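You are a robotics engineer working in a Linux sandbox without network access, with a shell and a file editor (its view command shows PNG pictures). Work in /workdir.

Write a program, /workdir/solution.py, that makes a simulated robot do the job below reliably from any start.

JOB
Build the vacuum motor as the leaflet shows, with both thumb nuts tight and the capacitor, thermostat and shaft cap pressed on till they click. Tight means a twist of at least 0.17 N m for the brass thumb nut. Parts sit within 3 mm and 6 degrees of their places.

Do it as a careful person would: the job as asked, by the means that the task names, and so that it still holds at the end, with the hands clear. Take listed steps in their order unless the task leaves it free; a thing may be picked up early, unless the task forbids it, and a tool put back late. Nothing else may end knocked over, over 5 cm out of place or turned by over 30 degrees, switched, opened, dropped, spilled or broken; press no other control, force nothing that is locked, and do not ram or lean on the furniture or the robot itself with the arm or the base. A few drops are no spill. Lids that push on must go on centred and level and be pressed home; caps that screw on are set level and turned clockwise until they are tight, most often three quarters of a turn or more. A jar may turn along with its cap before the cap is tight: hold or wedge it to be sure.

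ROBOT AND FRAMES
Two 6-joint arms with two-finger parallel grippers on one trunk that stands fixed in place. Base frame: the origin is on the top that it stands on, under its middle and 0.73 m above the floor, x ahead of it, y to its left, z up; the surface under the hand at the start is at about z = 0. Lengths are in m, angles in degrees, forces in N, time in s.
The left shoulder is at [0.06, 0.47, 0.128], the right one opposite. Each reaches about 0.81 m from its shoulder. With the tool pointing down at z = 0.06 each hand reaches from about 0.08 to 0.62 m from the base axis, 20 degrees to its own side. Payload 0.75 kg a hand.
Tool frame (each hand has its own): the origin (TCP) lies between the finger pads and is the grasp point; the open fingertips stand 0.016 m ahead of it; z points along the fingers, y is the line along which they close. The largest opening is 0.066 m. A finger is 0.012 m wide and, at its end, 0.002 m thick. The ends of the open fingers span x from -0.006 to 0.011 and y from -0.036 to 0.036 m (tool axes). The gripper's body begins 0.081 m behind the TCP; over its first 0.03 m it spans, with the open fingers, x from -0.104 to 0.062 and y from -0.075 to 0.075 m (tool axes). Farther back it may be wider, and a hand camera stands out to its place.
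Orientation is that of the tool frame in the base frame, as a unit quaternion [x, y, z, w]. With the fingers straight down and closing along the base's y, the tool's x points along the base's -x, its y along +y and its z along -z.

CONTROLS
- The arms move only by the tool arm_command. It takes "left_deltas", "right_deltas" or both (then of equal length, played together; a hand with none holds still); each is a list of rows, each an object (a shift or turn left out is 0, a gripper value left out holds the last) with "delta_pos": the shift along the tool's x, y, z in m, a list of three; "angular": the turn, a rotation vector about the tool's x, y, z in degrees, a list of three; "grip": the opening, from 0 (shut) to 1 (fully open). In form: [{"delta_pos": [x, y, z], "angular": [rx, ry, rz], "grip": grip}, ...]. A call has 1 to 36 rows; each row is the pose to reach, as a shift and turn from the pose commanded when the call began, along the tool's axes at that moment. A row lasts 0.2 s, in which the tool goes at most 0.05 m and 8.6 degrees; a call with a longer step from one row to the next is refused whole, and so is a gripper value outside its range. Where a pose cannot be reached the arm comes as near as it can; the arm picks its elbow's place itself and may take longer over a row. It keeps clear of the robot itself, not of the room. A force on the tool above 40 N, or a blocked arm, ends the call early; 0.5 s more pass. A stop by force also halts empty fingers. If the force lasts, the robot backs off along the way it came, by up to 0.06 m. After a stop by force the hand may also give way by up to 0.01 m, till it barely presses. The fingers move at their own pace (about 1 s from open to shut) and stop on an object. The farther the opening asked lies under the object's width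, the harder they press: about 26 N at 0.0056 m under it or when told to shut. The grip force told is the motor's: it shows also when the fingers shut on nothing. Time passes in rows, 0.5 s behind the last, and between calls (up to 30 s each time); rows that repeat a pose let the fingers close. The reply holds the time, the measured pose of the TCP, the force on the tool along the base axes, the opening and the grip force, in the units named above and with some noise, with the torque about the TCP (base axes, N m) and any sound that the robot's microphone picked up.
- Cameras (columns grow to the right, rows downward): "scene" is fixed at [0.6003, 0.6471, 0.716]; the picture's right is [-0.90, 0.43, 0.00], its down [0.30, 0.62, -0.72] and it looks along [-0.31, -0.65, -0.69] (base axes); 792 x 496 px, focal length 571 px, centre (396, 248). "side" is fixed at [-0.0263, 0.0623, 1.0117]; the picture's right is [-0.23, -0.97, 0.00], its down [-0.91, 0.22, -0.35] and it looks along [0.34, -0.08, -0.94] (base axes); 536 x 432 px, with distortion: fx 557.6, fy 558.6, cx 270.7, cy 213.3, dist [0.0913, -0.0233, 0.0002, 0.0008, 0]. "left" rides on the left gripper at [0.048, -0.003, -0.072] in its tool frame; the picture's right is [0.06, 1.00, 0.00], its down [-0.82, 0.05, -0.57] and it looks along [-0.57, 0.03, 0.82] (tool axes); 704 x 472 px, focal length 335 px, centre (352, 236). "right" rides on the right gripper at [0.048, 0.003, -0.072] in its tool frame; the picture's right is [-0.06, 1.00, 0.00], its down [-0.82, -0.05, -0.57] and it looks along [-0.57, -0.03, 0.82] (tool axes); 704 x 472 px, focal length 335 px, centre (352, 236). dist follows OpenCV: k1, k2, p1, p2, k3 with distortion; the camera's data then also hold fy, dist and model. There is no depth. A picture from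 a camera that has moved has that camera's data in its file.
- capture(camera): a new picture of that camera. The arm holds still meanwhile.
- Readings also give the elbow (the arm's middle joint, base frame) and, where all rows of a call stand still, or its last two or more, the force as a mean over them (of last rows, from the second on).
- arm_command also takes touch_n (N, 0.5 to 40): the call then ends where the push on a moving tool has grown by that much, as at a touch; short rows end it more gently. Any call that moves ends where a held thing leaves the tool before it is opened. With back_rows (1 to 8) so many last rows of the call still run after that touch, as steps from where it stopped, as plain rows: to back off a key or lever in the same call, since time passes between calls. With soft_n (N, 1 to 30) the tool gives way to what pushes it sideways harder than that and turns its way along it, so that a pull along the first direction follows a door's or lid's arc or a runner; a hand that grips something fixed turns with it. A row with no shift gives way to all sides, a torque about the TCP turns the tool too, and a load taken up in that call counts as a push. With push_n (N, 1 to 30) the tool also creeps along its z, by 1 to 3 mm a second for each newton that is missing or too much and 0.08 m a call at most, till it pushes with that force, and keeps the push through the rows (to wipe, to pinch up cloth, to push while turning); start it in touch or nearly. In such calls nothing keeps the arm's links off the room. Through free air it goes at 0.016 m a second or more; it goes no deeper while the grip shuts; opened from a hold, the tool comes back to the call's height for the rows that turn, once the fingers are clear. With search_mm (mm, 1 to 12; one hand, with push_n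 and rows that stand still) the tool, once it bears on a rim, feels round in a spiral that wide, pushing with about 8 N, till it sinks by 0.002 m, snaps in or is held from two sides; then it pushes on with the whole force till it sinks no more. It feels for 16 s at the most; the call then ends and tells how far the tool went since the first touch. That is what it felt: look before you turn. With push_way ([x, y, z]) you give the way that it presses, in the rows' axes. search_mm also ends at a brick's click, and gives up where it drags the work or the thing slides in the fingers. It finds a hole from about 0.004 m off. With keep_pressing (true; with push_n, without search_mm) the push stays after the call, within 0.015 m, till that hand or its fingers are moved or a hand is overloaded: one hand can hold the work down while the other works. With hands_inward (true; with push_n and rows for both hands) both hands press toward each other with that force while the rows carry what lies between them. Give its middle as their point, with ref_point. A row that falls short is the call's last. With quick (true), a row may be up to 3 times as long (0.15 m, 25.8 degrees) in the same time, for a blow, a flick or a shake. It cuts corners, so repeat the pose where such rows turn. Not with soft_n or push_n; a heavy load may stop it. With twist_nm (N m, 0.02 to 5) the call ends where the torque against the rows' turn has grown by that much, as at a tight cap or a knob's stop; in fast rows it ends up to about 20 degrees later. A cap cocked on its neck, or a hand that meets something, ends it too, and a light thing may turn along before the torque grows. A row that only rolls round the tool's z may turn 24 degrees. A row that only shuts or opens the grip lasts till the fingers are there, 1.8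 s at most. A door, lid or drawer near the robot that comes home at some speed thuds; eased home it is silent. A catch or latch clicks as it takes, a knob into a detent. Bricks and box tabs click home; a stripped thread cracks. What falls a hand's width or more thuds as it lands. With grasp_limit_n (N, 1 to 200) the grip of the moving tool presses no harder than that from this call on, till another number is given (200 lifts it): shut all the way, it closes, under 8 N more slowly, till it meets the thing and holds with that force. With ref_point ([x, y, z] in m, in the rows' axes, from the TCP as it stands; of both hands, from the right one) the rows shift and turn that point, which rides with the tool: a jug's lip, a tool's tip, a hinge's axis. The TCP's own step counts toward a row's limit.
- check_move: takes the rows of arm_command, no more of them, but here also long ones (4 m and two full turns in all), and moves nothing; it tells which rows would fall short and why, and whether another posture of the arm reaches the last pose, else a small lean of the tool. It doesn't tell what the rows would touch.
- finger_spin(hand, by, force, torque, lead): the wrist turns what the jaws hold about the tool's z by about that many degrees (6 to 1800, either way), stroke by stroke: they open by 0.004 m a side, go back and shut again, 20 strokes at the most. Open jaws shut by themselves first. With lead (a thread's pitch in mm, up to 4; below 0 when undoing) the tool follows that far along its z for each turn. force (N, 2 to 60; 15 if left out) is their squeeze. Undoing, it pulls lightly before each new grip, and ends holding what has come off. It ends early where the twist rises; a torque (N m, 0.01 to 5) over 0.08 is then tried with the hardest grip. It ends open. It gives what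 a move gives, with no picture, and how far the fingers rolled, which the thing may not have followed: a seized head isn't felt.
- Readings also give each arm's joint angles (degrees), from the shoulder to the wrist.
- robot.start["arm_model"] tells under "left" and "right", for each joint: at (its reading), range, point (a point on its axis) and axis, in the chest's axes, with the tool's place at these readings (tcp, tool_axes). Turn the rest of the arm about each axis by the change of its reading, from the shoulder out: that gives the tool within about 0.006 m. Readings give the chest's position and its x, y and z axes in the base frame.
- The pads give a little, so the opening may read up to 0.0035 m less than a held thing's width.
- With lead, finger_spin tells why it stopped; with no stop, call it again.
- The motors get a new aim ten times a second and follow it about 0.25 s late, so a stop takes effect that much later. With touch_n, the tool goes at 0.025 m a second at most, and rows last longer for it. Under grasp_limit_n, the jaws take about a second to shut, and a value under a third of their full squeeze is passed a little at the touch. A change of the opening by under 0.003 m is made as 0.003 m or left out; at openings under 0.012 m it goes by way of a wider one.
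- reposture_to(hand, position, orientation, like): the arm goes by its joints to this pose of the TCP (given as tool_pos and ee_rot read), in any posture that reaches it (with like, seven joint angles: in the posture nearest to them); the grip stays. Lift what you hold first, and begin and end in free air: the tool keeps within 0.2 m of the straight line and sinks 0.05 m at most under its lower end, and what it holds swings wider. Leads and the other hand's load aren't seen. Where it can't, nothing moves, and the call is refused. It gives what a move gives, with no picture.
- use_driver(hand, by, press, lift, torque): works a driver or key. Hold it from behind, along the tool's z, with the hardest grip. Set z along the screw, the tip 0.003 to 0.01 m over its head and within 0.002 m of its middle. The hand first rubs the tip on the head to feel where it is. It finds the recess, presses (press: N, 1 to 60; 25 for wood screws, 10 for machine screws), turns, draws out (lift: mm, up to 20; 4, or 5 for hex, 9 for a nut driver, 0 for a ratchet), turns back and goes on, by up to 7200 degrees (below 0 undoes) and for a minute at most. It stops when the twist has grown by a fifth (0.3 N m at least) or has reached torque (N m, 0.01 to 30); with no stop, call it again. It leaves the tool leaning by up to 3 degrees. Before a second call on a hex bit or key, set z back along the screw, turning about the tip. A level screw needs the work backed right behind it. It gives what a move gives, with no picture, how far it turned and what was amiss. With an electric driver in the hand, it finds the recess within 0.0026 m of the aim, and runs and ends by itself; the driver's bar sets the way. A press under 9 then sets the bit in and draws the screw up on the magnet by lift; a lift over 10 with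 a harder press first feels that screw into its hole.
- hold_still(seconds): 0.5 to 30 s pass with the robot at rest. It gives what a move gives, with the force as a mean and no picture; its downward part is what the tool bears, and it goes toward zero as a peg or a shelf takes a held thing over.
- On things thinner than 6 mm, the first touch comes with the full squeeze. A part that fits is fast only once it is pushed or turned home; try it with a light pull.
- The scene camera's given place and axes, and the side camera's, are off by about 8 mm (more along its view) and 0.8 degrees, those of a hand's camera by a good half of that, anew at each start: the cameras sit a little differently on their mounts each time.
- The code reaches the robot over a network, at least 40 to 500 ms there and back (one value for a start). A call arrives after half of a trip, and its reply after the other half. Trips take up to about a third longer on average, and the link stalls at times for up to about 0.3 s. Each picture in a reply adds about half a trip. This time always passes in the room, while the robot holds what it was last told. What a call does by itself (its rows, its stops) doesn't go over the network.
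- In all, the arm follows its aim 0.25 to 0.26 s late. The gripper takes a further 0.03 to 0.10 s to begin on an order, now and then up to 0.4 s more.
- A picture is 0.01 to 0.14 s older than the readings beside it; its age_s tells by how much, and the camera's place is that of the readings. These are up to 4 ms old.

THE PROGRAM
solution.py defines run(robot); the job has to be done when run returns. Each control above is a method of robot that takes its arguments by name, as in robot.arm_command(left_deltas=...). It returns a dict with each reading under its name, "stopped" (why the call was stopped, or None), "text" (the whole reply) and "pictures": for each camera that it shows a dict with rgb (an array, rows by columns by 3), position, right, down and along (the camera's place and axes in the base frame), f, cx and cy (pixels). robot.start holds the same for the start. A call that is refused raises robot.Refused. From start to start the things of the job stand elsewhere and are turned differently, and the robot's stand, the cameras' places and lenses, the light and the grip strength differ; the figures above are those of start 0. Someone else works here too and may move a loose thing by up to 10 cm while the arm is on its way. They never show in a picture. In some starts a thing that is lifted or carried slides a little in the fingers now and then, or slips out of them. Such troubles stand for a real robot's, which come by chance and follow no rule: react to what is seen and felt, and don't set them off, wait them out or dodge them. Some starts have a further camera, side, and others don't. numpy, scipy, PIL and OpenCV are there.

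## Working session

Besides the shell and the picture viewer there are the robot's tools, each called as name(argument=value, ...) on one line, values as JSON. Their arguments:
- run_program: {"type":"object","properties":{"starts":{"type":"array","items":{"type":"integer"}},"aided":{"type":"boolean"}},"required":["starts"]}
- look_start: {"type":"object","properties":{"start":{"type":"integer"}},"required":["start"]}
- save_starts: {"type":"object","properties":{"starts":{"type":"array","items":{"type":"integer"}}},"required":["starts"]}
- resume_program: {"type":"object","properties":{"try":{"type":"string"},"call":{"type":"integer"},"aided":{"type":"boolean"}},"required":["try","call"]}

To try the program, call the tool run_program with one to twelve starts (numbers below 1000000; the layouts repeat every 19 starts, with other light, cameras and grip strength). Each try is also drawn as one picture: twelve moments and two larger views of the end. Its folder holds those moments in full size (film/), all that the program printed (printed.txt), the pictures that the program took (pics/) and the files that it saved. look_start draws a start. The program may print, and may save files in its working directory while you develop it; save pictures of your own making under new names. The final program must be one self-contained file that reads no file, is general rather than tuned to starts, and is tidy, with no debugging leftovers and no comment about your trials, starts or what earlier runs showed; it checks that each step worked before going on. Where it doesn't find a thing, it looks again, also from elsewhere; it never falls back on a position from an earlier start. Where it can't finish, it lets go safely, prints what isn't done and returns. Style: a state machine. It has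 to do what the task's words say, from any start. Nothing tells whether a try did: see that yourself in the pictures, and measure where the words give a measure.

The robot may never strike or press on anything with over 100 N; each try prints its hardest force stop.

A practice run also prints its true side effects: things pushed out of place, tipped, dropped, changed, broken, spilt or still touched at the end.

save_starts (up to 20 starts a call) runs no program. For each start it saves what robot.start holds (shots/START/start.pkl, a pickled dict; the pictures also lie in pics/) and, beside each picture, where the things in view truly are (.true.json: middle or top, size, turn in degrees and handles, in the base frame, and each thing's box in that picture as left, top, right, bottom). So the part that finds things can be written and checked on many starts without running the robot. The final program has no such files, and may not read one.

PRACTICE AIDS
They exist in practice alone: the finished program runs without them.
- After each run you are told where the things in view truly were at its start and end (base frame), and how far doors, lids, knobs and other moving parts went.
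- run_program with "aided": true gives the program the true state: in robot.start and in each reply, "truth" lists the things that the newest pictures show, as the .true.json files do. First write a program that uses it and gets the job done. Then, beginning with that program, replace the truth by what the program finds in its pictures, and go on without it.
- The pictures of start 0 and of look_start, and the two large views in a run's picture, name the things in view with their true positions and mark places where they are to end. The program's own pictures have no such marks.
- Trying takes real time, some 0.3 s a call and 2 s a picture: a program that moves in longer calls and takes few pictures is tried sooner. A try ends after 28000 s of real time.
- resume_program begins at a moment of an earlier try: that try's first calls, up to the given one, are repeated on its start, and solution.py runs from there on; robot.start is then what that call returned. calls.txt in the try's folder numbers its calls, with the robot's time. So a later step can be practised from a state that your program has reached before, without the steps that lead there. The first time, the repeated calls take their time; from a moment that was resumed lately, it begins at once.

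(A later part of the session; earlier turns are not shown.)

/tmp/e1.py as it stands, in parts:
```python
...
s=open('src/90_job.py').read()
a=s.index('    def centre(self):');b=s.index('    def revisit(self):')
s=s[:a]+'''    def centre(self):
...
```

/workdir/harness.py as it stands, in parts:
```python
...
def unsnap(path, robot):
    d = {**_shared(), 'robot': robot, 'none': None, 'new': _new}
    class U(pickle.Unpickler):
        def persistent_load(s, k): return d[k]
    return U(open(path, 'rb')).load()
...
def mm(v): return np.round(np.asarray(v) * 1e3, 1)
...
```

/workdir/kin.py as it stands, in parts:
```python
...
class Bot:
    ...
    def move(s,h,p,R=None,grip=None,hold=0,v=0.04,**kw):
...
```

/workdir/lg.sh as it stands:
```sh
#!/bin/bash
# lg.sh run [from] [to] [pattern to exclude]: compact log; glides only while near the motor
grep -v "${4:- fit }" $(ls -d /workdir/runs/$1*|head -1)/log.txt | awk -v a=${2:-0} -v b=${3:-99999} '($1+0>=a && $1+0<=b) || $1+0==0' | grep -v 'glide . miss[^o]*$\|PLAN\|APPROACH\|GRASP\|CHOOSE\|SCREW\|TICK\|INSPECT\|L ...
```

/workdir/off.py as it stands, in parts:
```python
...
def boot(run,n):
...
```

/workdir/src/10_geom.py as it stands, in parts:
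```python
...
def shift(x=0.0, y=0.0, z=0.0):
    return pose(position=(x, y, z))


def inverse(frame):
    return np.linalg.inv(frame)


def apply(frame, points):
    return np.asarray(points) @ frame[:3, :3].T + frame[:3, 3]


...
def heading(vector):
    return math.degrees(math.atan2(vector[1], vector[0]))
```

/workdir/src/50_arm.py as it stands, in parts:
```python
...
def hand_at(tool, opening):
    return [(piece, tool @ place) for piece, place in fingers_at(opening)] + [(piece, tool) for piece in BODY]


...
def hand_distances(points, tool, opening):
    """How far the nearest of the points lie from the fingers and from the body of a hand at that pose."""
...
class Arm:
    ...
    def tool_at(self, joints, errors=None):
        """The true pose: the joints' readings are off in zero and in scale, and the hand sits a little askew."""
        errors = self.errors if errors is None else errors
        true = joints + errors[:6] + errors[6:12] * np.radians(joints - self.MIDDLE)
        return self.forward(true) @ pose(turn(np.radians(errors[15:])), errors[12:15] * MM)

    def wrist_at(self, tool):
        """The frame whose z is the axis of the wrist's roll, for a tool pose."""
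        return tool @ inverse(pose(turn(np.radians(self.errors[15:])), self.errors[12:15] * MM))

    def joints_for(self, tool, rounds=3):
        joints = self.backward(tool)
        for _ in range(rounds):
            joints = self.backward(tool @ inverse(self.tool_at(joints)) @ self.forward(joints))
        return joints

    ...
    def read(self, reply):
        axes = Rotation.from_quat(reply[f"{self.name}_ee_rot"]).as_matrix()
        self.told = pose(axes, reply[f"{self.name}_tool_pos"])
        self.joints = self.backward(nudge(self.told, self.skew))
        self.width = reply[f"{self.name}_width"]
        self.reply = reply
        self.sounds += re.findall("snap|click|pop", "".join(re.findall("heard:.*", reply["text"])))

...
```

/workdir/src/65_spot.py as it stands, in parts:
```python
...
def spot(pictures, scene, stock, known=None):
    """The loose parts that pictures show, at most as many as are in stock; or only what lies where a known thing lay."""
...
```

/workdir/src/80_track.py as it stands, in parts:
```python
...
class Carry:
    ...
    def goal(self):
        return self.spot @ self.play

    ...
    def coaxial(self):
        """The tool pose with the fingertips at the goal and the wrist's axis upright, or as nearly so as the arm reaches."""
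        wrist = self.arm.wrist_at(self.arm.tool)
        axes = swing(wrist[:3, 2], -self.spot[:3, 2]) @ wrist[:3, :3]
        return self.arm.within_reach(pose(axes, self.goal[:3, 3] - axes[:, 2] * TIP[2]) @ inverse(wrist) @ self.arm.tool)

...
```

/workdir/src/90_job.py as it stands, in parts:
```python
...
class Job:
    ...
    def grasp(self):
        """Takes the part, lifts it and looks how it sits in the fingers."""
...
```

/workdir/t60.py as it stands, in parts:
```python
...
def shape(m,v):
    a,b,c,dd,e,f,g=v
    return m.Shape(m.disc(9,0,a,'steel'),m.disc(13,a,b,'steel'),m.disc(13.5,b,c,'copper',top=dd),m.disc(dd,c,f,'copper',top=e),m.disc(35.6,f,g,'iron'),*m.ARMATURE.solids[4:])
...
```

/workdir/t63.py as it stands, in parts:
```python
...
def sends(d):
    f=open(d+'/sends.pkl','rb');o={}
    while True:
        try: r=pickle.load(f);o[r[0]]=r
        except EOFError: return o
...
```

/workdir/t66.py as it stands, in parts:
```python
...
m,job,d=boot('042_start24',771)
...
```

```bash
cd /workdir && cat > t68.py <<'E'
exec(open('t66.py').read().split("F,B=")[0])
rad=lambda P:np.linalg.norm(P[...,:2]-S[:2],axis=-1)
def minrad(op,which,top):
    P0=np.vstack([m.apply(p,s.cloud) for s,p in m.hand_at(np.eye(4),op)][slice(0,6) if which=='f' else slice(6,None)])
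    P=np.array([m.apply(r[0],P0) for r in rows]);return np.where(P[...,2]<top,rad(P),1).min(1)
for op in (.03,.066):
  for top in (.19,):
    f,b=minrad(op,'f',top),minrad(op,'b',top)
    for rf,rb in ((.105,.108),(.115,.118),(.12,.123),(.125,.128),(.13,.133),(.12,.11),(.13,.11),(.13,.12)):
        ok=(f>rf)&(b>rb);print(op,top,rf,rb,'false ok',(ok&bad).sum(),'false bad',(~ok&~bad).sum(),[re.findall(r'short by (\S+)',r[3])[0] for r,o in zip(rows,ok&bad) if o][:8])
E
python3 t68.py
```

```text
0.03 0.19 0.105 0.108 false ok 21 false bad 60 ['0.046', '0.017', '0.007', '0.006', '0.014', '0.029', '0.019', '0.004']
0.03 0.19 0.115 0.118 false ok 7 false bad 113 ['0.046', '0.029', '0.004', '0.055', '0.05', '0.047', '0.012']
0.03 0.19 0.12 0.123 false ok 3 false bad 132 ['0.029', '0.055', '0.05']
0.03 0.19 0.125 0.128 false ok 1 false bad 153 ['0.055']
0.03 0.19 0.13 0.133 false ok 1 false bad 191 ['0.055']
0.03 0.19 0.12 0.11 false ok 6 false bad 85 ['0.006', '0.029', '0.055', '0.05', '0.012', '0.058']
0.03 0.19 0.13 0.11 false ok 1 false bad 126 ['0.055']
0.03 0.19 0.13 0.12 false ok 1 false bad 150 ['0.055']
0.066 0.19 0.105 0.108 false ok 13 false bad 72 ['0.017', '0.007', '0.006', '0.029', '0.019', '0.004', '0.055', '0.005']
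0.066 0.19 0.115 0.118 false ok 1 false bad 124 ['0.055']
0.066 0.19 0.12 0.123 false ok 0 false bad 146 []
0.066 0.19 0.125 0.128 false ok 0 false bad 171 []
0.066 0.19 0.13 0.133 false ok 0 false bad 203 []
0.066 0.19 0.12 0.11 false ok 0 false bad 117 []
0.066 0.19 0.13 0.11 false ok 0 false bad 171 []
0.066 0.19 0.13 0.12 false ok 0 false bad 182 []
```

```bash
cd /workdir && cat mont.py | head -20; for x in "22 209 213" "29 201 205" "36 295 299" "21 596 602" "27 766 773"; do set -- $x; echo == $1; W=150 ./lg.sh 042_start$1 $2 $3 NOTHING | tail -n +2| tail -9; done
```

```text
# mont.py cols scale run:name ...  -> v/a.png
from dev import *
import sys
ims=[]
for a in sys.argv[3:]:
    r,n=a.split(':');d=sorted(glob.glob(f'runs/{r}*'))[0]
    im=np.ascontiguousarray(np.array(Image.open(glob.glob(f'{d}/dbg/*{n}*.jpg')[0]).convert('RGB')));cv2.putText(im,a,(5,40),0,1.3,(255,255,0),3);ims.append(im)
sheet(ims,int(sys.argv[1]),'v/a.png',float(sys.argv[2]))
== 22
211 411s INSERT steel spacer cpu72 10:37 162MB
213 411s fit l n1 0.66 shown 0.66 d [0. -0. 0.3]
213 411s fit l n1 0.67 shown 0.66 d [0. 0.1 0.4]
213 411s CHECK held [1.4 0.1 -0.6] [0.1 0.2 -0.] w14.7 
213 411s fit l n5 0.29 shown 0.23 d [0.2 -0.5 -0.3]
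213 411s fit r n5 0.36 shown 0.30 d [6. 2.4 -1.]
213 411s TROUBLE the motor is not where it was
213 411s RECOVER steel spacer cpu72 10:37 162MB
== 29
203 370s INSERT steel spacer cpu79 10:37 174MB
205 370s fit l n1 0.69 shown 0.68 d [0. 0. -0.2]
205 370s fit l n1 0.68 shown 0.68 d [0.1 0. -0.2]
205 370s CHECK held [-0.3 0.2 -0.5] [0.4 1.3 -0.] w14.7 
205 370s fit l n5 0.30 shown 0.26 d [2.8 0.8 1.1]
205 370s fit r n5 0.37 shown 0.44 d [2.5 2. -2.]
205 370s TROUBLE the motor is not where it was
205 370s RECOVER steel spacer cpu80 10:37 174MB
== 36
297 567s INSERT steel spacer cpu119 10:42 158MB
299 567s fit l n1 0.69 shown 0.68 d [0. 0.1 -0.7]
299 567s fit l n1 0.69 shown 0.68 d [0. 0.1 -0.9]
299 567s CHECK held [-0.9 0.2 2.8] [0.1 -0.9 -0.] w14.8 
299 567s fit l n5 0.25 shown 0.34 d [0.4 0.4 0.1]
299 567s fit r n5 0.12 shown 0.34 d [-0.1 -1.1 -0.6]
299 567s TROUBLE the motor is not where it was
299 567s RECOVER steel spacer cpu120 10:42 158MB
== 21
599 1123s stroke sw112 336 tips[-1. 2.8 -1.6] w20.6 tw 8 1 3
599 1123s CENTRE thumb nut cpu180 10:50 170MB
602 1125s fit l n15 0.35 shown 0.72 d [-0.2 0.4 -0.2]
602 1125s TROUBLE the motor is not where it was
602 1125s RECOVER thumb nut cpu180 10:50 170MB
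== 27
770 1414s stroke sw118 354 tips[-2.8 8.2 -2.5] w20.7 tw 6 4 2
770 1414s CENTRE thumb nut cpu211 10:54 156MB
773 1416s fit l n15 0.20 shown 0.68 d [-0.7 -0.3 0.1]
773 1416s TROUBLE the motor is not where it was
773 1416s RECOVER thumb nut cpu212 10:54 156MB
```

```bash
cd /workdir && python3 mont.py 3 0.45 042_start22:0213_l 042_start29:0205_l 042_start36:0299_l 042_start22:0213_r 042_start29:0205_r 042_start36:0299_r
```

```text
(no output)
```

View /workdir/v/a.png

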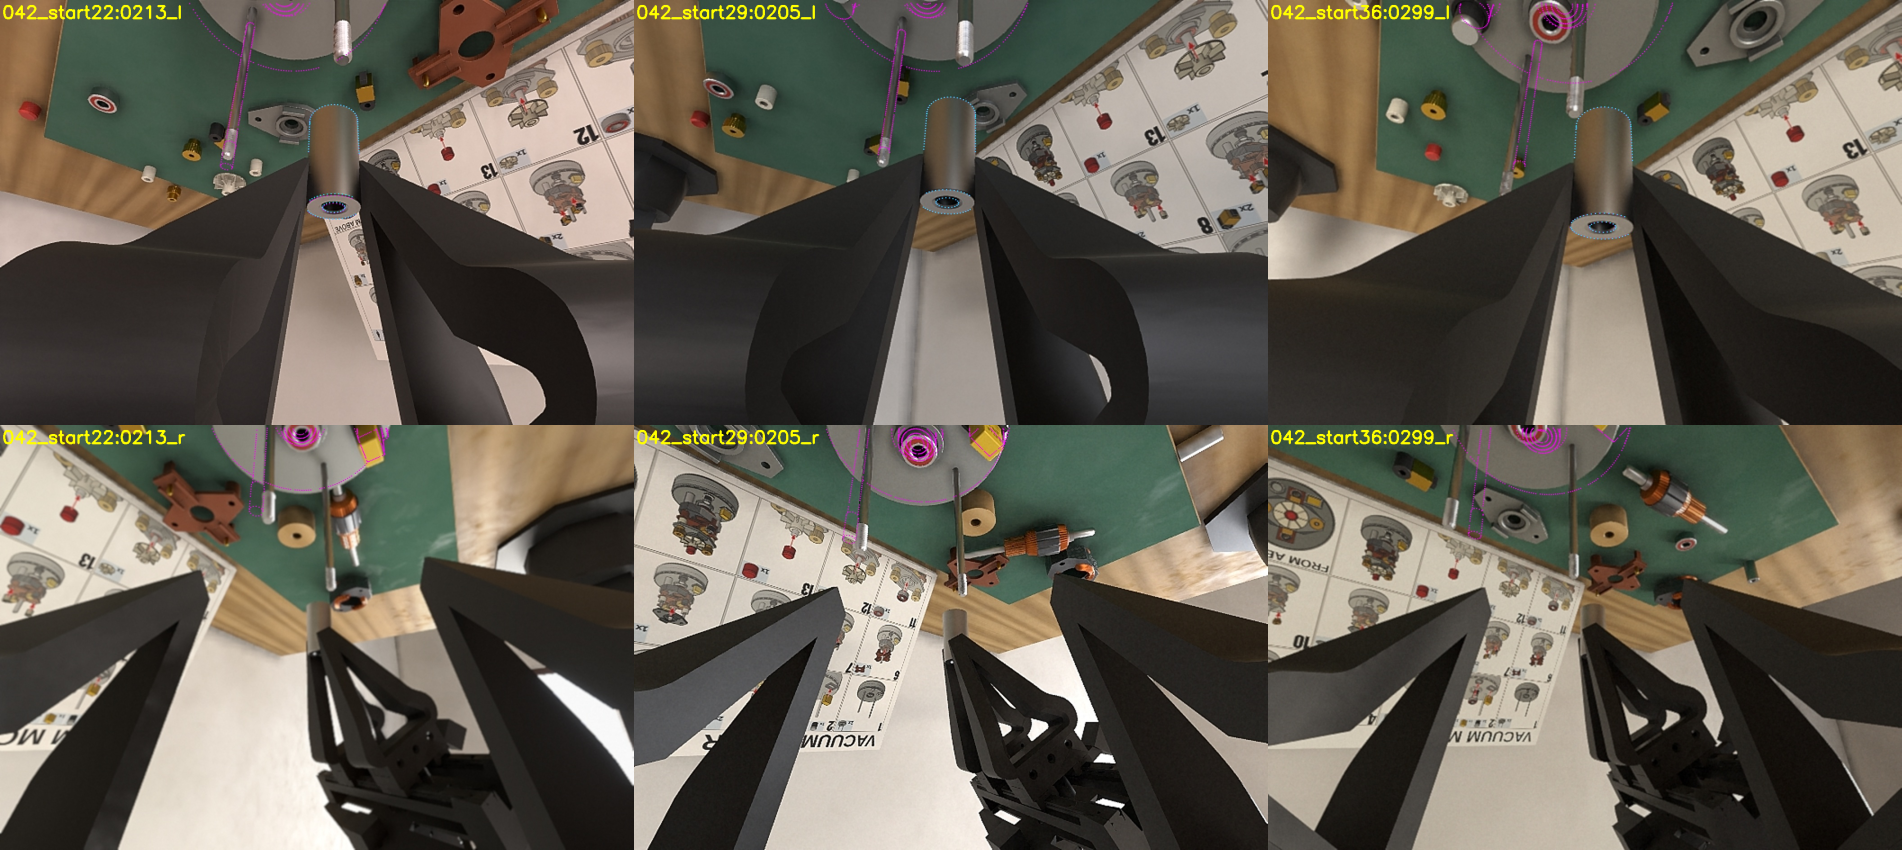

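```bash
cd /workdir && cat > t65.py <<'E'
from t63 import *
for run,lo,hi in (('042_start27',757,771),('042_start21',586,600)):
  m,job,d=boot(run,hi-1);S=sends(d);c=job.carry;a=c.arm
  print(run,'sweep',job.sweep,'housing',m.mm(job.scene.housing[:3,3]),'goal',m.mm(c.goal[:3,3]),job.move.grasp.lean)
  for n in range(lo,hi):
    if n in S:
        _,name,q0,a0,aims,q,lag,F,M,t,out=S[n]
        w=m.inverse(c.goal)@a.wrist_at(a.tool_at(q))@m.shift(z=.017)
        print(n,'q',q,'aim-q',aims[-1]-q,'tips',m.mm(w[:3,3]),'ax',np.degrees(w[:2,2]),'M',M[2])
E
python3 t65.py; python3 mont.py 2 0.55 042_start27:0773_ 042_start21:0602_
```

```text
042_start27 sweep (np.int64(-32), np.int64(86)) housing [319.4  -9.6  12. ] goal [320.7  26.1 171.1] 5
757 q [-59.   27.7  58.4  -0.2  87.7  -1.2] aim-q [ 0.  -0.5 -1.  -0.3  0.2 -0. ] tips [ 3.5 -1.4  4.7] ax [8.1 0.6] M 0.0
758 q [-58.9  27.2  59.5  -0.4  86.6  -1. ] aim-q [ 0.4 -1.5 -0.9 -0.4  0.4  0.2] tips [ 3.7 -1.4  3.5] ax [8.6 0.4] M 0.06
759 q [-58.9  27.2  59.4  -0.4  86.6  -1. ] aim-q [ 0.  -1.  -0.9  0.   0.2 -0. ] tips [ 3.7 -1.3  3.5] ax [8.6 0.4] M 0.01
760 q [-58.9  27.2  59.5  -0.4  86.6  -1. ] aim-q [ 0.  -0.9 -1.   0.   0.2 -0. ] tips [ 3.6 -1.3  3.6] ax [8.6 0.4] M 0.01
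762 q [-58.8  34.7  47.2  -0.4  99.9  -0.9] aim-q [ 0.3  0.3 -1.8 -0.3  0.7  0.2] tips [-1.1 -0.2 -1.3] ax [0.1 0.2] M 0.02
763 q [-58.8  35.   46.6  -0.4 100.2  -0.9] aim-q [ 0.1 -1.1 -0.4 -0.1 -0.1  0. ] tips [-0.6 -0.1 -0.3] ax [0.1 0.2] M 0.0
765 q [-58.9  34.9  46.5  -0.4 100.2 -31.4] aim-q [ 0.1 -1.1 -0.3 -0.1 -0.  -0.6] tips [-0.2 -0.9  0.3] ax [0.2 0.2] M -0.04
766 q [-57.9  34.9  46.8  -0.  100.6  85.5] aim-q [-0.8 -1.  -0.5 -0.4 -0.5  0.5] tips [-2.8  8.7 -0. ] ax [-0.3  0.6] M 0.06
767 q [-57.9  34.7  47.3  -0.2 100.2 -31.6] aim-q [-0.8 -0.9 -1.1 -0.3 -0.1 -0.4] tips [-3.2  8.6 -2.1] ax [-0.4  0.4] M -0.03
768 q [-57.8  34.9  47.1  -0.  100.3  85.5] aim-q [-0.9 -1.  -0.9 -0.5 -0.2  0.5] tips [-2.8  9.8 -2.3] ax [-0.4  0.6] M 0.04
769 q [-57.8  34.7  47.5  -0.1  99.8 -31.5] aim-q [-0.9 -0.9 -1.3 -0.4  0.4 -0.5] tips [-2.1  9.8 -2.5] ax [-0.1  0.5] M -0.05
770 q [-58.   34.7  47.5  -0.  100.   85.5] aim-q [-0.7 -0.9 -1.3 -0.4  0.1  0.5] tips [-2.8  8.2 -2.5] ax [-0.3  0.6] M 0.02
042_start21 sweep (np.int64(-17), np.int64(95)) housing [315.9  87.8  12. ] goal [318.3 124.6 171. ] 5
586 q [-54.2  11.5  82.2   3.   81.3  -2.5] aim-q [-0.1 -1.2 -0.6  0.3  0.1 -0.2] tips [2.6 0.3 6.3] ax [ 6.1 -0.4] M 0.01
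587 q [-54.2  11.3  82.8   3.   80.8  -2.5] aim-q [-0.1 -1.8 -0.1  0.3 -0.2 -0.1] tips [2.2 0.3 5.3] ax [ 6.3 -0.4] M 0.06
588 q [-54.2  11.3  82.7   3.   80.8  -2.6] aim-q [-0.  -1.1 -0.5  0.1  0.1  0. ] tips [2.2 0.3 5.4] ax [ 6.3 -0.4] M 0.0
589 q [-54.2  11.3  82.7   3.   80.8  -2.6] aim-q [-0.  -1.1 -0.5  0.1  0.1  0. ] tips [2.2 0.3 5.4] ax [ 6.3 -0.4] M 0.02
591 q [-54.4  15.6  77.7   3.2  87.7  -2.7] aim-q [-0.2 -0.4 -0.9  0.4  0.4 -0.3] tips [ 0.4 -0.2 -1.6] ax [ 0.1 -0.1] M -0.03
592 q [-54.4  15.7  77.6   3.3  87.6  -2.7] aim-q [ 0.  -1.2 -0.4  0.1  0.2 -0.1] tips [ 1.  -0.1 -1.5] ax [ 0.2 -0. ] M 0.01
594 q [-54.3  15.8  77.5   3.3  87.7 -15.3] aim-q [-0.1 -1.3 -0.3  0.1  0.1 -1.7] tips [ 1.2  0.9 -1.7] ax [0.1 0. ] M -0.24
595 q [-54.2  15.7  77.6   3.1  88.3  94.7] aim-q [-0.1 -1.2 -0.4  0.3 -0.5  0.3] tips [-1.4  0.3 -1.8] ax [-0.4 -0.2] M 0.08
596 q [-53.8  15.6  77.7   3.5  87.7 -16.6] aim-q [-0.5 -1.1 -0.5 -0.1  0.1 -0.4] tips [ 0.2  4.6 -1.4] ax [0.1 0.1] M -0.03
597 q [-54.1  15.5  77.9   3.4  88.   94.6] aim-q [-0.3 -1.  -0.7 -0.  -0.2  0.4] tips [-1.4  2.4 -1.7] ax [-0.2  0.1] M 0.01
598 q [-53.9  15.6  77.8   3.5  87.7 -16.9] aim-q [-0.5 -1.1 -0.6 -0.1  0.1 -0.1] tips [ 0.1  4.3 -1.6] ax [0.1 0.1] M 0.0
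599 q [-54.   15.5  77.8   3.4  87.9  94.6] aim-q [-0.3 -1.  -0.6  0.  -0.1  0.4] tips [-1.   2.8 -1.6] ax [-0.1  0. ] M 0.03
```

View /workdir/v/a.png

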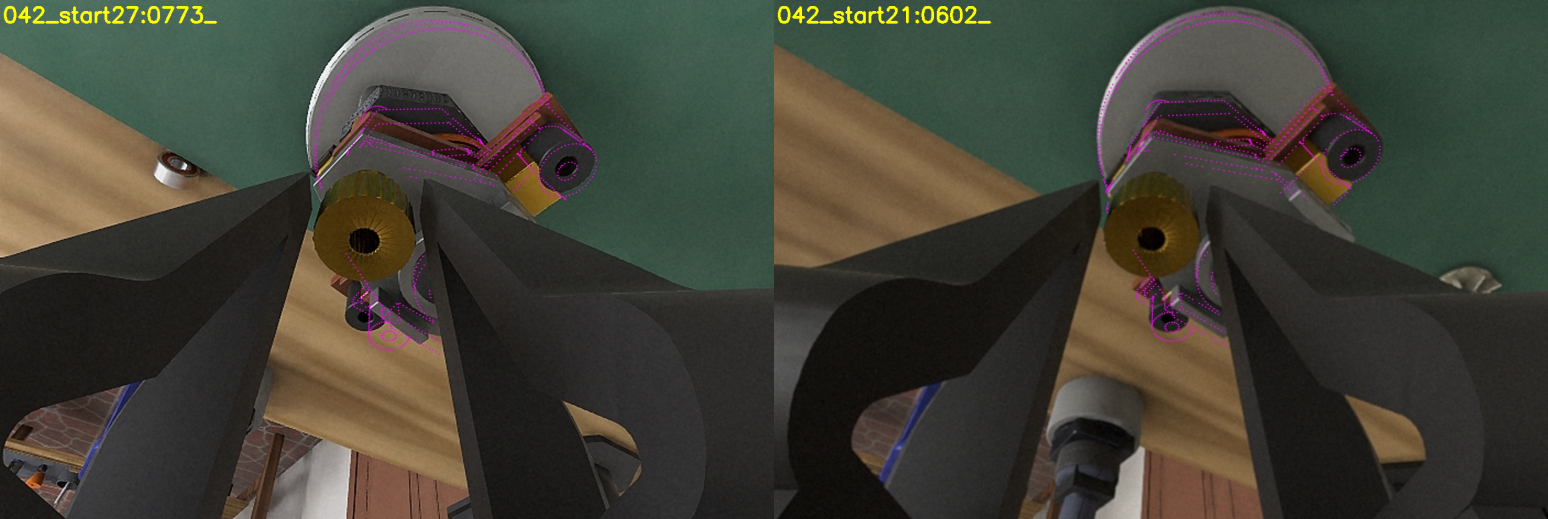

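```bash
cd /workdir && cat > t69.py <<'E'
from t63 import *
import sys
for run in sys.argv[1:]:
  d=sorted(glob.glob(f'runs/{run}*'))[0];st={}
  m,job,d=boot(run,0);last=None;out=[]
  for n in sorted(int(f.split('/')[-1][:-4]) for f in glob.glob(d+'/snap/*.pkl')):
    job,state=m.unsnap(f'{d}/snap/{n}.pkl',None)
    if job.scene.housing is None: continue
    H=job.scene.housing if not(job.carry and job.carry.members) else job.carry.spot@m.inverse(job.carry.place)
    p=np.r_[H[:2,3]*1e3,m.heading(H[:3,0])]
    if last is None or abs(p[2]-last[2])>2: out.append(f'{n}:{state[:4]}/{len(job.todo)} {p.round(0).astype(int)}');last=p
  print(run,*out,sep=' | ')
E
python3 t69.py 042_start{19,21,22,23,24,26,27,29,32,35,36}
```

```text
042_start19 | 58:choo/18 [317 -10 -91] | 269:lowe/14 [318  -9 -89] | 280:insp/14 [318 -10 -91] | 314:tick/13 [317  -8 -89] | 771:tick/5 [320  -4 -92] | 1210:revi/4 [326  -6 -88] | 1290:revi/4 [331  -6 -84]
042_start21 | 60:choo/18 [317  85 -90] | 271:lowe/14 [318  86 -92] | 672:revi/5 [319  90 -95] | 834:revi/5 [321  89 -97] | 1031:revi/5 [322  88 -99]
042_start22 | 60:choo/18 [324  91 -90]
042_start23 | 56:choo/18 [320 -73 -89]
042_start24 | 56:choo/18 [271  43 -90] | 851:revi/5 [274  42 -93] | 935:revi/5 [277  42 -95] | 1019:revi/5 [279  42 -98] | 1110:revi/5 [ 282   41 -100]
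042_start26 | 56:choo/18 [272  40 -90] | 1130:revi/5 [278  49 -95]
042_start27 | 58:choo/18 [317 -10 -91] | 846:revi/5 [ 322   -4 -100] | 1175:tick/4 [323   0 -97]
042_start29 | 56:choo/18 [292  53 -89]
042_start32 | 58:choo/18 [272  37 -90] | 737:lowe/5 [273  45 -88] | 915:revi/5 [275  45 -92] | 997:revi/5 [278  45 -94] | 1367:revi/4 [291  44 -83] | 1447:revi/4 [294  44 -79] | 1570:revi/4 [306  43 -71] | 1660:revi/4 [310  43 -66]
042_start35 | 62:choo/18 [ 372   52 -177] | 1023:revi/5 [382  57 177] | 1112:revi/5 [386  59 173] | 1196:revi/5 [390  62 170] | 1344:reco/5 [391  63 168]
042_start36 | 56:choo/18 [321  -8 -90] | 1143:revi/5 [306 -10 -98] | 1304:revi/5 [ 302   -6 -105] | 1396:revi/5 [ 300   -2 -108] | 1488:revi/5 [ 297    1 -112]
```

```bash
cd /workdir && cat > t70.py <<'E'
from t63 import *
m,job,d=boot('042_start27',770);c=job.carry;a=c.arm
motor=np.vstack([m.apply(c.spot@seat,shape.cloud) for shape,seat in c.members])
for z in (-3,-1,2,5):
  for op in (.028,.026,.021):
    t=m.shift(z=z/1e3)@c.coaxial();q=a.joints_for(t);rolls=np.arange(-70,130,2)
    D=np.array([m.hand_distances(motor,a.tool_at(np.r_[q[:5],r]),op).min() for r in rolls])*1e3
    print(z,op,[(cl,int(rolls[D>cl][(abs(rolls[D>cl]-27)<80)].min()),int(rolls[D>cl][(abs(rolls[D>cl]-27)<80)].max())) for cl in (0,2,4,6) if (D>cl).any()],D.max().round(1))
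E
python3 t70.py
```

```text
-3 0.028 [(0, -30, 86), (2, -26, 82), (4, -22, 78), (6, -16, 72)] 9.3
-3 0.026 [(0, -52, 86), (2, -26, 82), (4, -22, 78), (6, -16, 72)] 9.3
-3 0.021 [(0, -52, 106), (2, -52, 82), (4, -22, 78), (6, -16, 72)] 7.3
-1 0.028 [(0, -52, 88), (2, -28, 82), (4, -22, 78), (6, -18, 74)] 10.5
-1 0.026 [(0, -52, 106), (2, -28, 82), (4, -22, 78), (6, -18, 74)] 9.7
-1 0.021 [(0, -52, 106), (2, -52, 106), (4, -24, 80), (6, -18, 74)] 7.5
2 0.028 [(0, -52, 106), (2, -30, 86), (4, -26, 80), (6, -20, 76)] 10.7
2 0.026 [(0, -52, 106), (2, -52, 86), (4, -26, 82), (6, -20, 76)] 9.7
2 0.021 [(0, -52, 106), (2, -52, 106), (4, -52, 82), (6, -22, 78)] 7.3
5 0.028 [(0, -52, 106), (2, -52, 88), (4, -30, 84), (6, -24, 78)] 10.5
5 0.026 [(0, -52, 106), (2, -52, 106), (4, -52, 84), (6, -24, 80)] 9.6
5 0.021 [(0, -52, 106), (2, -52, 106), (4, -52, 106), (6, -52, 82)] 7.4
```

```bash
cd /workdir && cat src/65_spot*
```

```text
# ---------------------------------------------------------------- finding parts by their paint and outline

# Each paint is a mix of (share, means, spreads) over log red/green, log blue/green and log brightness.
PAINTS = {
    "mat": [(0.85, -0.30, -0.17, 4.39, 0.04, 0.035, 0.20), (0.15, -0.26, -0.16, 3.95, 0.05, 0.05, 0.35)],
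    "wood": [(0.80, 0.22, -0.37, 4.74, 0.035, 0.05, 0.22), (0.20, 0.22, -0.36, 4.25, 0.04, 0.06, 0.40)],
    "steel": [(0.65, 0.05, -0.06, 4.89, 0.07, 0.04, 0.28), (0.20, -0.25, -0.17, 4.10, 0.12, 0.05, 0.21),
              (0.15, 0.21, -0.36, 4.38, 0.05, 0.08, 0.19)],
    "grey": [(0.90, 0.02, -0.06, 4.60, 0.035, 0.035, 0.25), (0.10, -0.13, -0.11, 4.11, 0.07, 0.04, 0.20)],
    "iron": [(0.71, 0.01, -0.02, 4.31, 0.04, 0.04, 0.23), (0.29, 0.00, -0.13, 3.90, 0.21, 0.07, 0.37)],
    "black": [(0.73, 0.02, -0.04, 3.98, 0.04, 0.04, 0.23), (0.27, -0.08, -0.14, 3.69, 0.11, 0.09, 0.32)],
    "hole": [(0.6, 0.02, -0.10, 3.60, 0.10, 0.10, 0.40), (0.4, 0.15, -0.35, 3.80, 0.20, 0.25, 0.40)],
    "white": [(0.81, 0.04, -0.12, 5.05, 0.03, 0.04, 0.26), (0.19, 0.04, -0.16, 4.52, 0.05, 0.04, 0.23)],
    "copper": [(0.43, 0.54, -0.56, 4.37, 0.06, 0.08, 0.29), (0.39, 0.65, -0.74, 4.15, 0.05, 0.09, 0.29),
               (0.18, 0.30, -0.34, 4.21, 0.14, 0.11, 0.68)],
    "brown": [(0.89, 0.48, -0.29, 4.27, 0.05, 0.05, 0.20), (0.11, 0.42, -0.34, 3.94, 0.13, 0.10, 0.33)],
    "brass": [(0.46, 0.27, -0.96, 4.51, 0.03, 0.10, 0.17), (0.39, -0.06, -0.83, 3.69, 0.12, 0.30, 0.25),
              (0.15, 0.19, -0.65, 4.47, 0.06, 0.12, 0.22)],
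    "yellow": [(0.85, 0.19, -1.10, 4.75, 0.03, 0.11, 0.18), (0.15, 0.20, -1.25, 4.35, 0.04, 0.18, 0.22)],
    "red": [(0.55, 0.88, -0.14, 4.42, 0.13, 0.05, 0.20), (0.2, 0.56, -0.10, 4.59, 0.14, 0.04, 0.18),
            (0.25, 1.00, -0.24, 3.80, 0.13, 0.08, 0.28)]}
PAINT_INDEX = {name: index for index, name in enumerate(PAINTS)}
MAT_RGB, WOOD_RGB = np.array([62, 87, 72]), np.array([141, 112, 74])


def hues(rgb):
    logs = np.log(rgb + 10)
    return np.stack([logs[..., 0] - logs[..., 1], logs[..., 2] - logs[..., 1], logs.mean(-1)], -1)


def odds_table():
    """How much likelier each paint is than bare bench, in fortieths of a log.

    There is a row for each of 64 levels of red, green and blue: over the table, over the mat's edge and over the mat.
    The last row stands for a pixel that tells nothing.
    """
    colours = hues(np.indices((64, 64, 64), np.float32).reshape(3, -1).T * 4 + 2)
    likely = [np.log(0.25 + sum(mix[0] * np.exp(-0.5 * (((colours - mix[1:4]) / mix[4:]) ** 2).sum(1)) / (15.7 * np.prod(mix[4:]))
                                for mix in mixes), dtype=np.float32) for mixes in PAINTS.values()]
    bare = np.maximum([likely[1], np.maximum(*likely[:2]), likely[0]], functools.reduce(np.maximum, likely) - 3.7)
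    return np.stack([np.append(np.round(40 * np.clip(paint - bare, -3, 3)), 0).astype(np.int8) for paint in likely], 1)


ODDS = odds_table()


def on_level(picture, pixels, height):
    """Where the rays through pixels meet a level plane."""
    camera = picture.camera
    rays = picture.rays(pixels) @ camera[:3, :3].T
    return camera[:3, 3] + rays * (height - camera[2, 3]) / np.minimum(rays[..., 2:], -0.01)


def bench_view(picture):
    """The colours evened out by those of mat and table, each pixel's place on the bench, and the mat's pixels."""
    rgb = cv2.GaussianBlur(picture.rgb.astype(np.float32), (0, 0), 0.8)
    places = np.array([on_level(picture, row, MAT_TOP)[:, :2].astype(np.float32)
                       for row in np.indices(rgb.shape[:2], np.int16)[::-1].transpose(1, 2, 0)])
    red, blue, _ = np.moveaxis(hues(rgb), -1, 0)
    bench = (picture.free > 0) & (abs(places[..., 0] - 0.29) < 0.29) & (abs(places[..., 1]) < 0.6)
    green = bench & (red < -0.17) & (blue < 0.1)
    wooden = bench & (abs(red - 0.22) < 0.12) & (abs(blue + 0.38) < 0.17)
    gain = np.median(np.vstack([MAT_RGB / (rgb[green] + 0.1), WOOD_RGB / (rgb[wooden] + 0.1), np.ones(3)]), 0)
    return np.clip(rgb * gain, 0, 255), places, green


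def find_mat(pictures):
    """The mat's near right and far left corners."""
    points = []
    for picture in pictures:
        _, places, green = bench_view(picture)
        green = cv2.morphologyEx(green.astype(np.uint8), cv2.MORPH_OPEN, np.ones((7, 7), np.uint8)) > 0
        near = ((places - picture.camera[:2, 3]) ** 2).sum(2) + (picture.camera[2, 3] - MAT_TOP) ** 2 < 0.38 ** 2
        points.append(places[green & near][::3])
    return np.percentile(np.vstack(points), (0.05, 99.95), axis=0) + [[-0.001], [0.001]]


def with_odds(picture, scene):
    """A copy of the picture that has for each pixel its row in the table of odds."""
    rgb, places, _ = bench_view(picture)
    x, y = places[..., 0], places[..., 1]
    ground = np.digitize(np.min([x - scene.mat[0, 0], y - scene.mat[0, 1], scene.mat[1, 0] - x, scene.mat[1, 1] - y], 0), (-0.009, 0.009))
    view = copy.copy(picture)
    view.free = picture.free * (x < scene.mat[1, 0] + 0.015) * (x > 0) * (abs(y) < 0.6)
    view.rows = np.where(view.free, ground * 64 ** 3 + (rgb.astype(np.uint8) >> 2) @ np.array([4096, 64, 1], np.int32), -1).astype(np.int32)
    return view


def odds_of(view, paint, every=1):
    return ODDS[view.rows[::every, ::every], PAINT_INDEX[paint]].astype(np.float32) / 40


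def blank_out(view, clouds, frame=np.eye(4)):
    """Takes no more notice of what the outlines of clouds of points cover."""
    covered, to_camera = np.zeros_like(view.free), inverse(view.camera) @ frame
    for cloud in clouds:
        seen = apply(to_camera, cloud)
        seen = seen[seen[:, 2] > 0.03]
        if len(seen) > 2:
            cv2.fillConvexPoly(covered, cv2.convexHull(np.round(view.project(seen)).astype(np.int32)), 1)
    covered = cv2.dilate(covered, np.ones((7, 7), np.uint8)) > 0
    view.rows[covered], view.free[covered] = -1, 0


def painted_samples(view, shape, frame):
    """Face samples in sight of the camera, their paints, and the square millimetres that each stands for."""
    way = unit(apply(inverse(frame), view.camera[:3, 3]) - shape.centre)
    return samples_towards(shape, tuple(np.round(5 * way)), tuple(np.round(2 * frame[2, :3])))


@functools.lru_cache(maxsize=2000)
def samples_towards(shape, way, up):
    every, way = max(1, len(shape.faces) // 330), unit(np.array(way))
    index = shape.shuffle[::every]
    index = index[shape.normals[index] @ way > 0.1]
    index = index[~shape.hides(shape.faces[index], shape.centre + 0.25 * way)]
    facing = shape.normals[index] @ way
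    mirrors_bench = (shape.paints[index] == "steel") & ((2 * facing[:, None] * shape.normals[index] - way) @ up < 0)
    paints = np.array([PAINT_INDEX[paint] for paint in shape.paints[index]])
    return shape.faces[index], paints, facing * np.where(mirrors_bench, 0.05, 1) * every * (1.3 * shape.step / MM) ** 2


def paint_scores(view, samples, frames):
    """For each pose in the camera's frame, the mean odds of the samples' paints."""
    points, paints, areas = samples
    pixels = view.project(points @ frames[:, :3, :3].transpose(0, 2, 1) + frames[:, None, :3, 3])
    columns, rows = np.moveaxis(np.round(pixels).astype(int), -1, 0)
    height, width = view.free.shape
    inside = (columns >= 0) & (columns < width) & (rows >= 0) & (rows < height)
    return (ODDS[view.rows[rows.clip(0, height - 1), columns.clip(0, width - 1)], paints] * inside) @ areas / (40 * areas.sum())


class Sighting(Thing):
    """A part as one picture shows it: quality tells how well colours and edges agree, lead how much better than in any other pose."""

    def __init__(self, kind, view, found, slant):
        seen = found.frame @ shift(*-kind.shape.centre)
        super().__init__(kind, view.camera @ seen, slant)
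        samples = painted_samples(view, kind.shape, self.frame)
        self.view, self.shown, self.lead = view, found.shown, 0.0
        self.size = math.sqrt(samples[2].sum()) * (0.9 if slant else 1)
        self.quality = paint_scores(view, samples, seen[None])[0] / 3 / max(found.shown, 0.6) + 2.5 * (found.score - 0.45)
        self.merit = self.size * self.quality * self.shown


def resting_poses(scene, kind, view, pixel):
    """Groups of like poses in which a part may lie at a pixel: level, or propped on the mat's edge if that is near."""
    shape, place, camera = kind.shape, on_level(view, pixel, 0.018), view.camera[:3, 3]
    gaps = np.r_[place[:2] - scene.mat[0], scene.mat[1] - place[:2]]
    hinge = np.cross(Z, (-X, -Y, X, Y)[np.argmin(gaps)])
    props = [(0, floor) for floor in {MAT_TOP * (gaps.min() > margin) for margin in (-0.005, 0.008)}]
    if abs(gaps.min()) < min(shape.radius, 0.045) + 0.003:
        props += [(slant, 0) for slant in (16, 32, 48)]
    for rotations in kind.postures(9 if shape.radius > 0.04 else 18):
        size = np.ptp(shape.cloud @ rotations[0].T, axis=0)
        for slant, floor in props:
            if slant and size[2] > 1.1 * size[:2].min():
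                continue
            group = []
            for rotation in about(hinge, slant) @ rotations:
                height = floor - ((shape.cloud - shape.centre) @ rotation[2]).min()
                centre = camera + (place - camera) * (height - camera[2]) / (place[2] - camera[2])
                group.append(pose(rotation, centre - rotation @ shape.centre))
            yield group, slant


def slid(view, shape, frame, reach):
    """The level shift of a pose, up to reach, that suits the colours best, and how well."""
    line, to_camera = np.linspace(-reach, reach, 7), inverse(view.camera)
    trials = np.tile(frame, (49, 1, 1))
    trials[:, :2, 3] += np.stack(np.meshgrid(line, line), -1).reshape(-1, 2)
    scores = paint_scores(view, painted_samples(view, shape, frame), to_camera @ trials)
    return scores.max(), trials[scores.argmax()]


def sight(view, scene, kind, pixel, thorough):
    """The likely ways to explain what lies round a pixel as a part of that kind; if thorough, at every heading."""
    rough = []
    for group, slant in resting_poses(scene, kind, view, pixel):
        trials = sorted((slid(view, kind.shape, frame, 0.25 * kind.shape.radius + 0.003) for frame in group), key=lambda trial: -trial[0])
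        others = [trial for trial in trials if np.linalg.norm(gap(trial[1], trials[0][1])[3:]) > 0.7]
        rough += [(*trial, slant) for trial in (trials if thorough and not slant else trials[:1] + others[:not slant])]
    least = max(0.5, 0.6 * max(trial[0] for trial in rough))
    return [refine(view, kind, frame, slant) for score, frame, slant in rough if score > least]


def refine(view, kind, frame, slant):
    """Brings a rough pose onto the colours, then onto the edges."""
    shape, to_camera, chance = kind.shape, inverse(view.camera), np.random.default_rng(0)
    middle, centred = frame @ shift(*shape.centre), shift(*-shape.centre)
    samples, tilt = painted_samples(view, shape, frame), 8 if slant else 0.7
    leeway = np.r_[np.array([1, 1, 0]) * (0.05 * shape.radius + MM), np.radians([tilt / 2, tilt / 2, 4])]
    for scale in (1, 0.6, 0.3):
        steps = np.vstack([np.zeros(6), chance.normal(size=(40, 6)) * leeway * scale])
        trials = np.tile(middle, (len(steps), 1, 1))
        trials[:, :3, :3] = Rotation.from_rotvec(steps[:, 3:]).as_matrix() @ middle[:3, :3]
        trials[:, :3, 3] += steps[:, :3]
        middle = trials[paint_scores(view, samples, to_camera @ trials @ centred).argmax()]
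    prior = certainty((2.5, 2.5, 3 if slant else 1.5), (tilt, tilt, 5), to_camera[:3, :3])
    return Sighting(kind, view, fit(view, [(shape, centred)], to_camera @ middle, prior), slant)


def sharpened(sighting, view):
    """A sighting from close by, with its distance taken from its size in the picture."""
    shape = sighting.kind.shape
    to_camera, tilt = inverse(view.camera), 8 if sighting.slant else 1
    prior = certainty(3, (tilt, tilt, 5), to_camera[:3, :3])
    found = fit(view, [(shape, shift(*-shape.centre))], to_camera @ sighting.frame @ shift(*shape.centre), prior, slide=9, tries=9)
    return Sighting(sighting.kind, view, found, sighting.slant)


def print_on_top(picture, scene, capacitor):
    """How much more print the capacitor shows near its top than near its foot."""
    frame = inverse(picture.camera) @ sharpened(capacitor, with_odds(picture, scene)).frame
    side = -np.sign(frame[:3, 1] @ frame[:3, 3])
    if abs(frame[:3, 1] @ unit(frame[:3, 3])) < 0.25:
        return 0.0
    marks = []
    for middle in (17.5, 6.5):
        patch = np.array([[(x, side * 6.25, middle + z) for x in np.linspace(-6, 6, 25)] for z in np.linspace(-3, 3, 13)]) * MM
        pixels = picture.project(apply(frame, patch))
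        if not picture.in_view(pixels).all():
            return 0.0
        tone = picture.sample(picture.tone, pixels)[..., 0]
        marks.append((np.percentile(tone, 90, axis=1) - tone.mean(1)).mean())
    return marks[0] - marks[1]


def seeds(view, kind):
    """Pixels round which a kind's key paints are thick."""
    size = min(kind.shape.radius, 0.035) * view.focal / view.camera[2, 3] / 2
    thick = cv2.GaussianBlur(np.max([odds_of(view, paint, 2) for paint in kind.keys], 0, initial=0), (0, 0), 0.6 * size)
    peaks = (thick >= cv2.dilate(thick, np.ones((int(size) | 1,) * 2, np.uint8))) & (thick > 0.28)
    return 2.0 * np.argwhere(peaks)[:, ::-1]


def overlap(a, b):
    """Whether two things claim the same room."""
    small, large = sorted((a, b), key=lambda thing: thing.kind.shape.radius)
    away = (apply(large.frame, large.kind.shape.cloud) - small.centre) * [1, 1, 0.5]
    return np.linalg.norm(away, axis=1).min() < 0.009 or np.linalg.norm((large.centre - small.centre)[:2]) < 0.018


def alike(a, b):
    """Whether two things are the same to the eye, the capacitor's print aside."""
    frames = [a.frame] + [a.frame @ a.kind.over] * (a.kind.shape is CAPACITOR)
    return (a.kind is b.kind and np.linalg.norm(a.centre - b.centre) < 0.009 + 0.1 * a.kind.shape.radius
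            and min(a.kind.difference(frame, b.frame) for frame in frames) < 22)


def share_in_view(picture, thing):
    seen = apply(inverse(picture.camera) @ thing.frame, thing.kind.shape.cloud[::5])
    return picture.in_view(picture.project(seen)).mean() * (0.05 < seen[0, 2] < 0.4)


def resighted(thing, view):
    return refine(view, thing.kind, slid(view, thing.kind.shape, thing.frame, 0.007)[1], thing.slant)


def confirmed(sighting, scene, views, look):
    """The best of the sightings that all views give of the same pose, with the quality of them all."""
    sightings = [sighting] + [look(sighting, view) for view in views if view is not sighting.view and share_in_view(view, sighting) > 0.8]
    weights = [each.shown * (0.3 / np.linalg.norm(each.centre - each.view.camera[:3, 3])) ** 2 for each in sightings]
    best = copy.copy(max(sightings, key=lambda each: each.quality * each.shown))
    best.quality = np.dot(weights, [each.quality for each in sightings]) / (sum(weights) + 0.3)
    best.quality -= 60 * max(scene.sunk(apply(best.frame, best.kind.shape.cloud)) - 0.003, 0)
    best.merit = best.quality * math.sqrt(best.size)
    return best


def spot(pictures, scene, stock, known=None):
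    """The loose parts that pictures show, at most as many as are in stock; or only what lies where a known thing lay."""
    views, kept = [with_odds(picture, scene) for picture in pictures], []
    for view in views:
        blank_out(view, scene.fixtures)
        for shape, place in scene.built:
            blank_out(view, shape.pieces, scene.housing @ place)
    for large in (True, False):
        sightings, distinct = [], []
        for view in views:
            for kind in [kind for kind in stock if stock[kind] and (kind.shape.radius > 0.03) == large]:
                if known:
                    sightings += [resighted(known, view), sharpened(known, view)]
                for pixel in seeds(view, kind):
                    place = on_level(view, pixel, 0.02)
                    close = not known or np.linalg.norm((place - known.centre)[:2]) < 0.02 + kind.shape.radius
                    if close and np.linalg.norm(place - view.camera[:3, 3]) < 0.42:
                        sightings += sight(view, scene, kind, pixel, bool(known) and not large and view in views[-2:])
        for sighting in sorted(sightings, key=lambda each: -each.merit):
            rivals = [other for other in distinct if np.linalg.norm(other.centre - sighting.centre) < 0.02]
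            if sighting.quality > 0.25 and sighting.shown > 0.55 and len(rivals) < 8 and not any(alike(sighting, other) for other in rivals):
                distinct.append(sighting)
        ranked = sorted((confirmed(each, scene, views, sharpened if known else resighted) for each in distinct), key=lambda each: -each.merit)
        for sighting in ranked:
            spare = stock[sighting.kind] > sum(other.kind is sighting.kind for other in kept)
            if spare and sighting.quality > 0.25 and not any(overlap(sighting, other) for other in kept):
                rivals = [other.quality for other in ranked if overlap(sighting, other) and not alike(sighting, other)]
                sighting.lead = sighting.quality - max(rivals, default=0)
                kept.append(sighting)
                for view in views:
                    blank_out(view, sighting.kind.shape.pieces, sighting.frame)
    return kept


def find_deck(pictures, scene):
    """Roughly where the middle of the housing's grey deck is."""
    grid = np.mgrid[0.05:0.55:0.004, -0.4:0.4:0.004, MAT_TOP + DECK * MM:1][..., 0].transpose(1, 2, 0)
    total, count = 0, 0.5
    for picture in pictures:
        view = with_odds(picture, scene)
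        pixels = view.project(apply(inverse(view.camera), grid))
        total, count = total + view.sample(odds_of(view, "grey"), pixels), count + view.in_view(pixels)
    grey = cv2.GaussianBlur(total / count, (0, 0), 9)
    return grid[np.unravel_index(grey.argmax(), grey.shape)]


def sight_housing(picture, scene, deck):
    """The housing's pose: its round body gives the place, its two black sockets the heading."""
    view, to_camera = with_odds(picture, scene), inverse(picture.camera)
    frame = slid(view, DRUM, shift(deck[0], deck[1], MAT_TOP), 0.045)[1]
    frame = slid(view, DRUM, frame, 0.012)[1]
    prior = certainty((8, 8, 10), (3, 3, 0.1), to_camera[:3, :3])
    frame = picture.camera @ fit(picture, [(DRUM, np.eye(4))], to_camera @ frame, prior, slide=15, tries=15).frame
    turned = [slid(view, SOCKETS, frame @ pose(about(Z, yaw)), 0.003) for yaw in range(0, 360, 3)]
    return max(turned, key=lambda trial: trial[0])[1]
```

```bash
cd /workdir && W=170 ./lg.sh 042_start22 318 345 NOTHING | tail -n +2 | cut -c1-150; echo; grep -n "slipped" runs/042_start26/log.txt | cut -c1-100; python3 mont.py 2 0.5 042_start22:0336_ 042_start22:0341_
```

```text
318 601s SHOWS r True 0.83 shown 1.00 [0.4 -0.1 0.1] [0.6 0.8 0.]
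318 601s move left lean 30 (0, 23, 90, 16) cost 2.9 goal
324 619s seen steel spacer q1.35 lead 1.29 n0 at [216.8 500.6 15.8] moved [-0.2 0.7 -0.1] 0deg tilt 0 
329 626s gripped miss [-0.1 -0. -0.6] w14.5
331 628s fit l n1 0.63 shown 0.68 d [-0. -0.5 1.5]
331 628s fit l n1 0.63 shown 0.68 d [-0. -0.5 1.6]
331 628s CHECK held [1. -0. -0.4] [-0.1 -0.5 -0.] w14.5 
331 628s BRING steel spacer cpu108 10:41 180MB
334 641s INSERT steel spacer cpu108 10:42 180MB
336 641s fit l n1 0.30 shown 0.68 d [0. -0.1 0.5]
336 641s fit l n1 0.37 shown 0.69 d [0.1 -2.9 2.9]
336 641s TROUBLE the part is not in the fingers
336 641s RECOVER steel spacer cpu109 10:42 180MB
337 643s off [0.2 0.8 18.3] [-0.3 0.1 0.1] F[-0.4, 1.1, -2.7] w14.5 
341 655s fit l n1 0.18 shown 0.68 d [0. -0.1 0.]
341 655s fit l n1 0.29 shown 0.74 d [0.4 -8.2 1.]
341 655s TROUBLE the part is not in the fingers
341 655s RECOVER steel spacer cpu109 10:42 180MB
342 662s off [-100.6 435.5 17.3] [0.3 0.3 -116.7] F[0.5, 0.1, -6.7] w14.5 
344 664s fit l n1 0.21 shown 0.68 d [0.1 -0.2 0.]
344 664s fit l n1 0.41 shown 0.74 d [0.3 -6.4 4.3]
344 664s CHECK held [2.1 0.2 -8.] [0.7 -9. 0.3] w14.5 SLID
345 666s off [-101.4 436.3 -161.9] [0.1 -0.7 -116.9] F[6.9, 4.6, -1.0] w14.5 

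877:635 1194s   TROUBLE the part slipped
897:715 1342s   TROUBLE the part slipped
912:763 1421s   TROUBLE the part slipped
972:851 1582s   TROUBLE the part slipped
```

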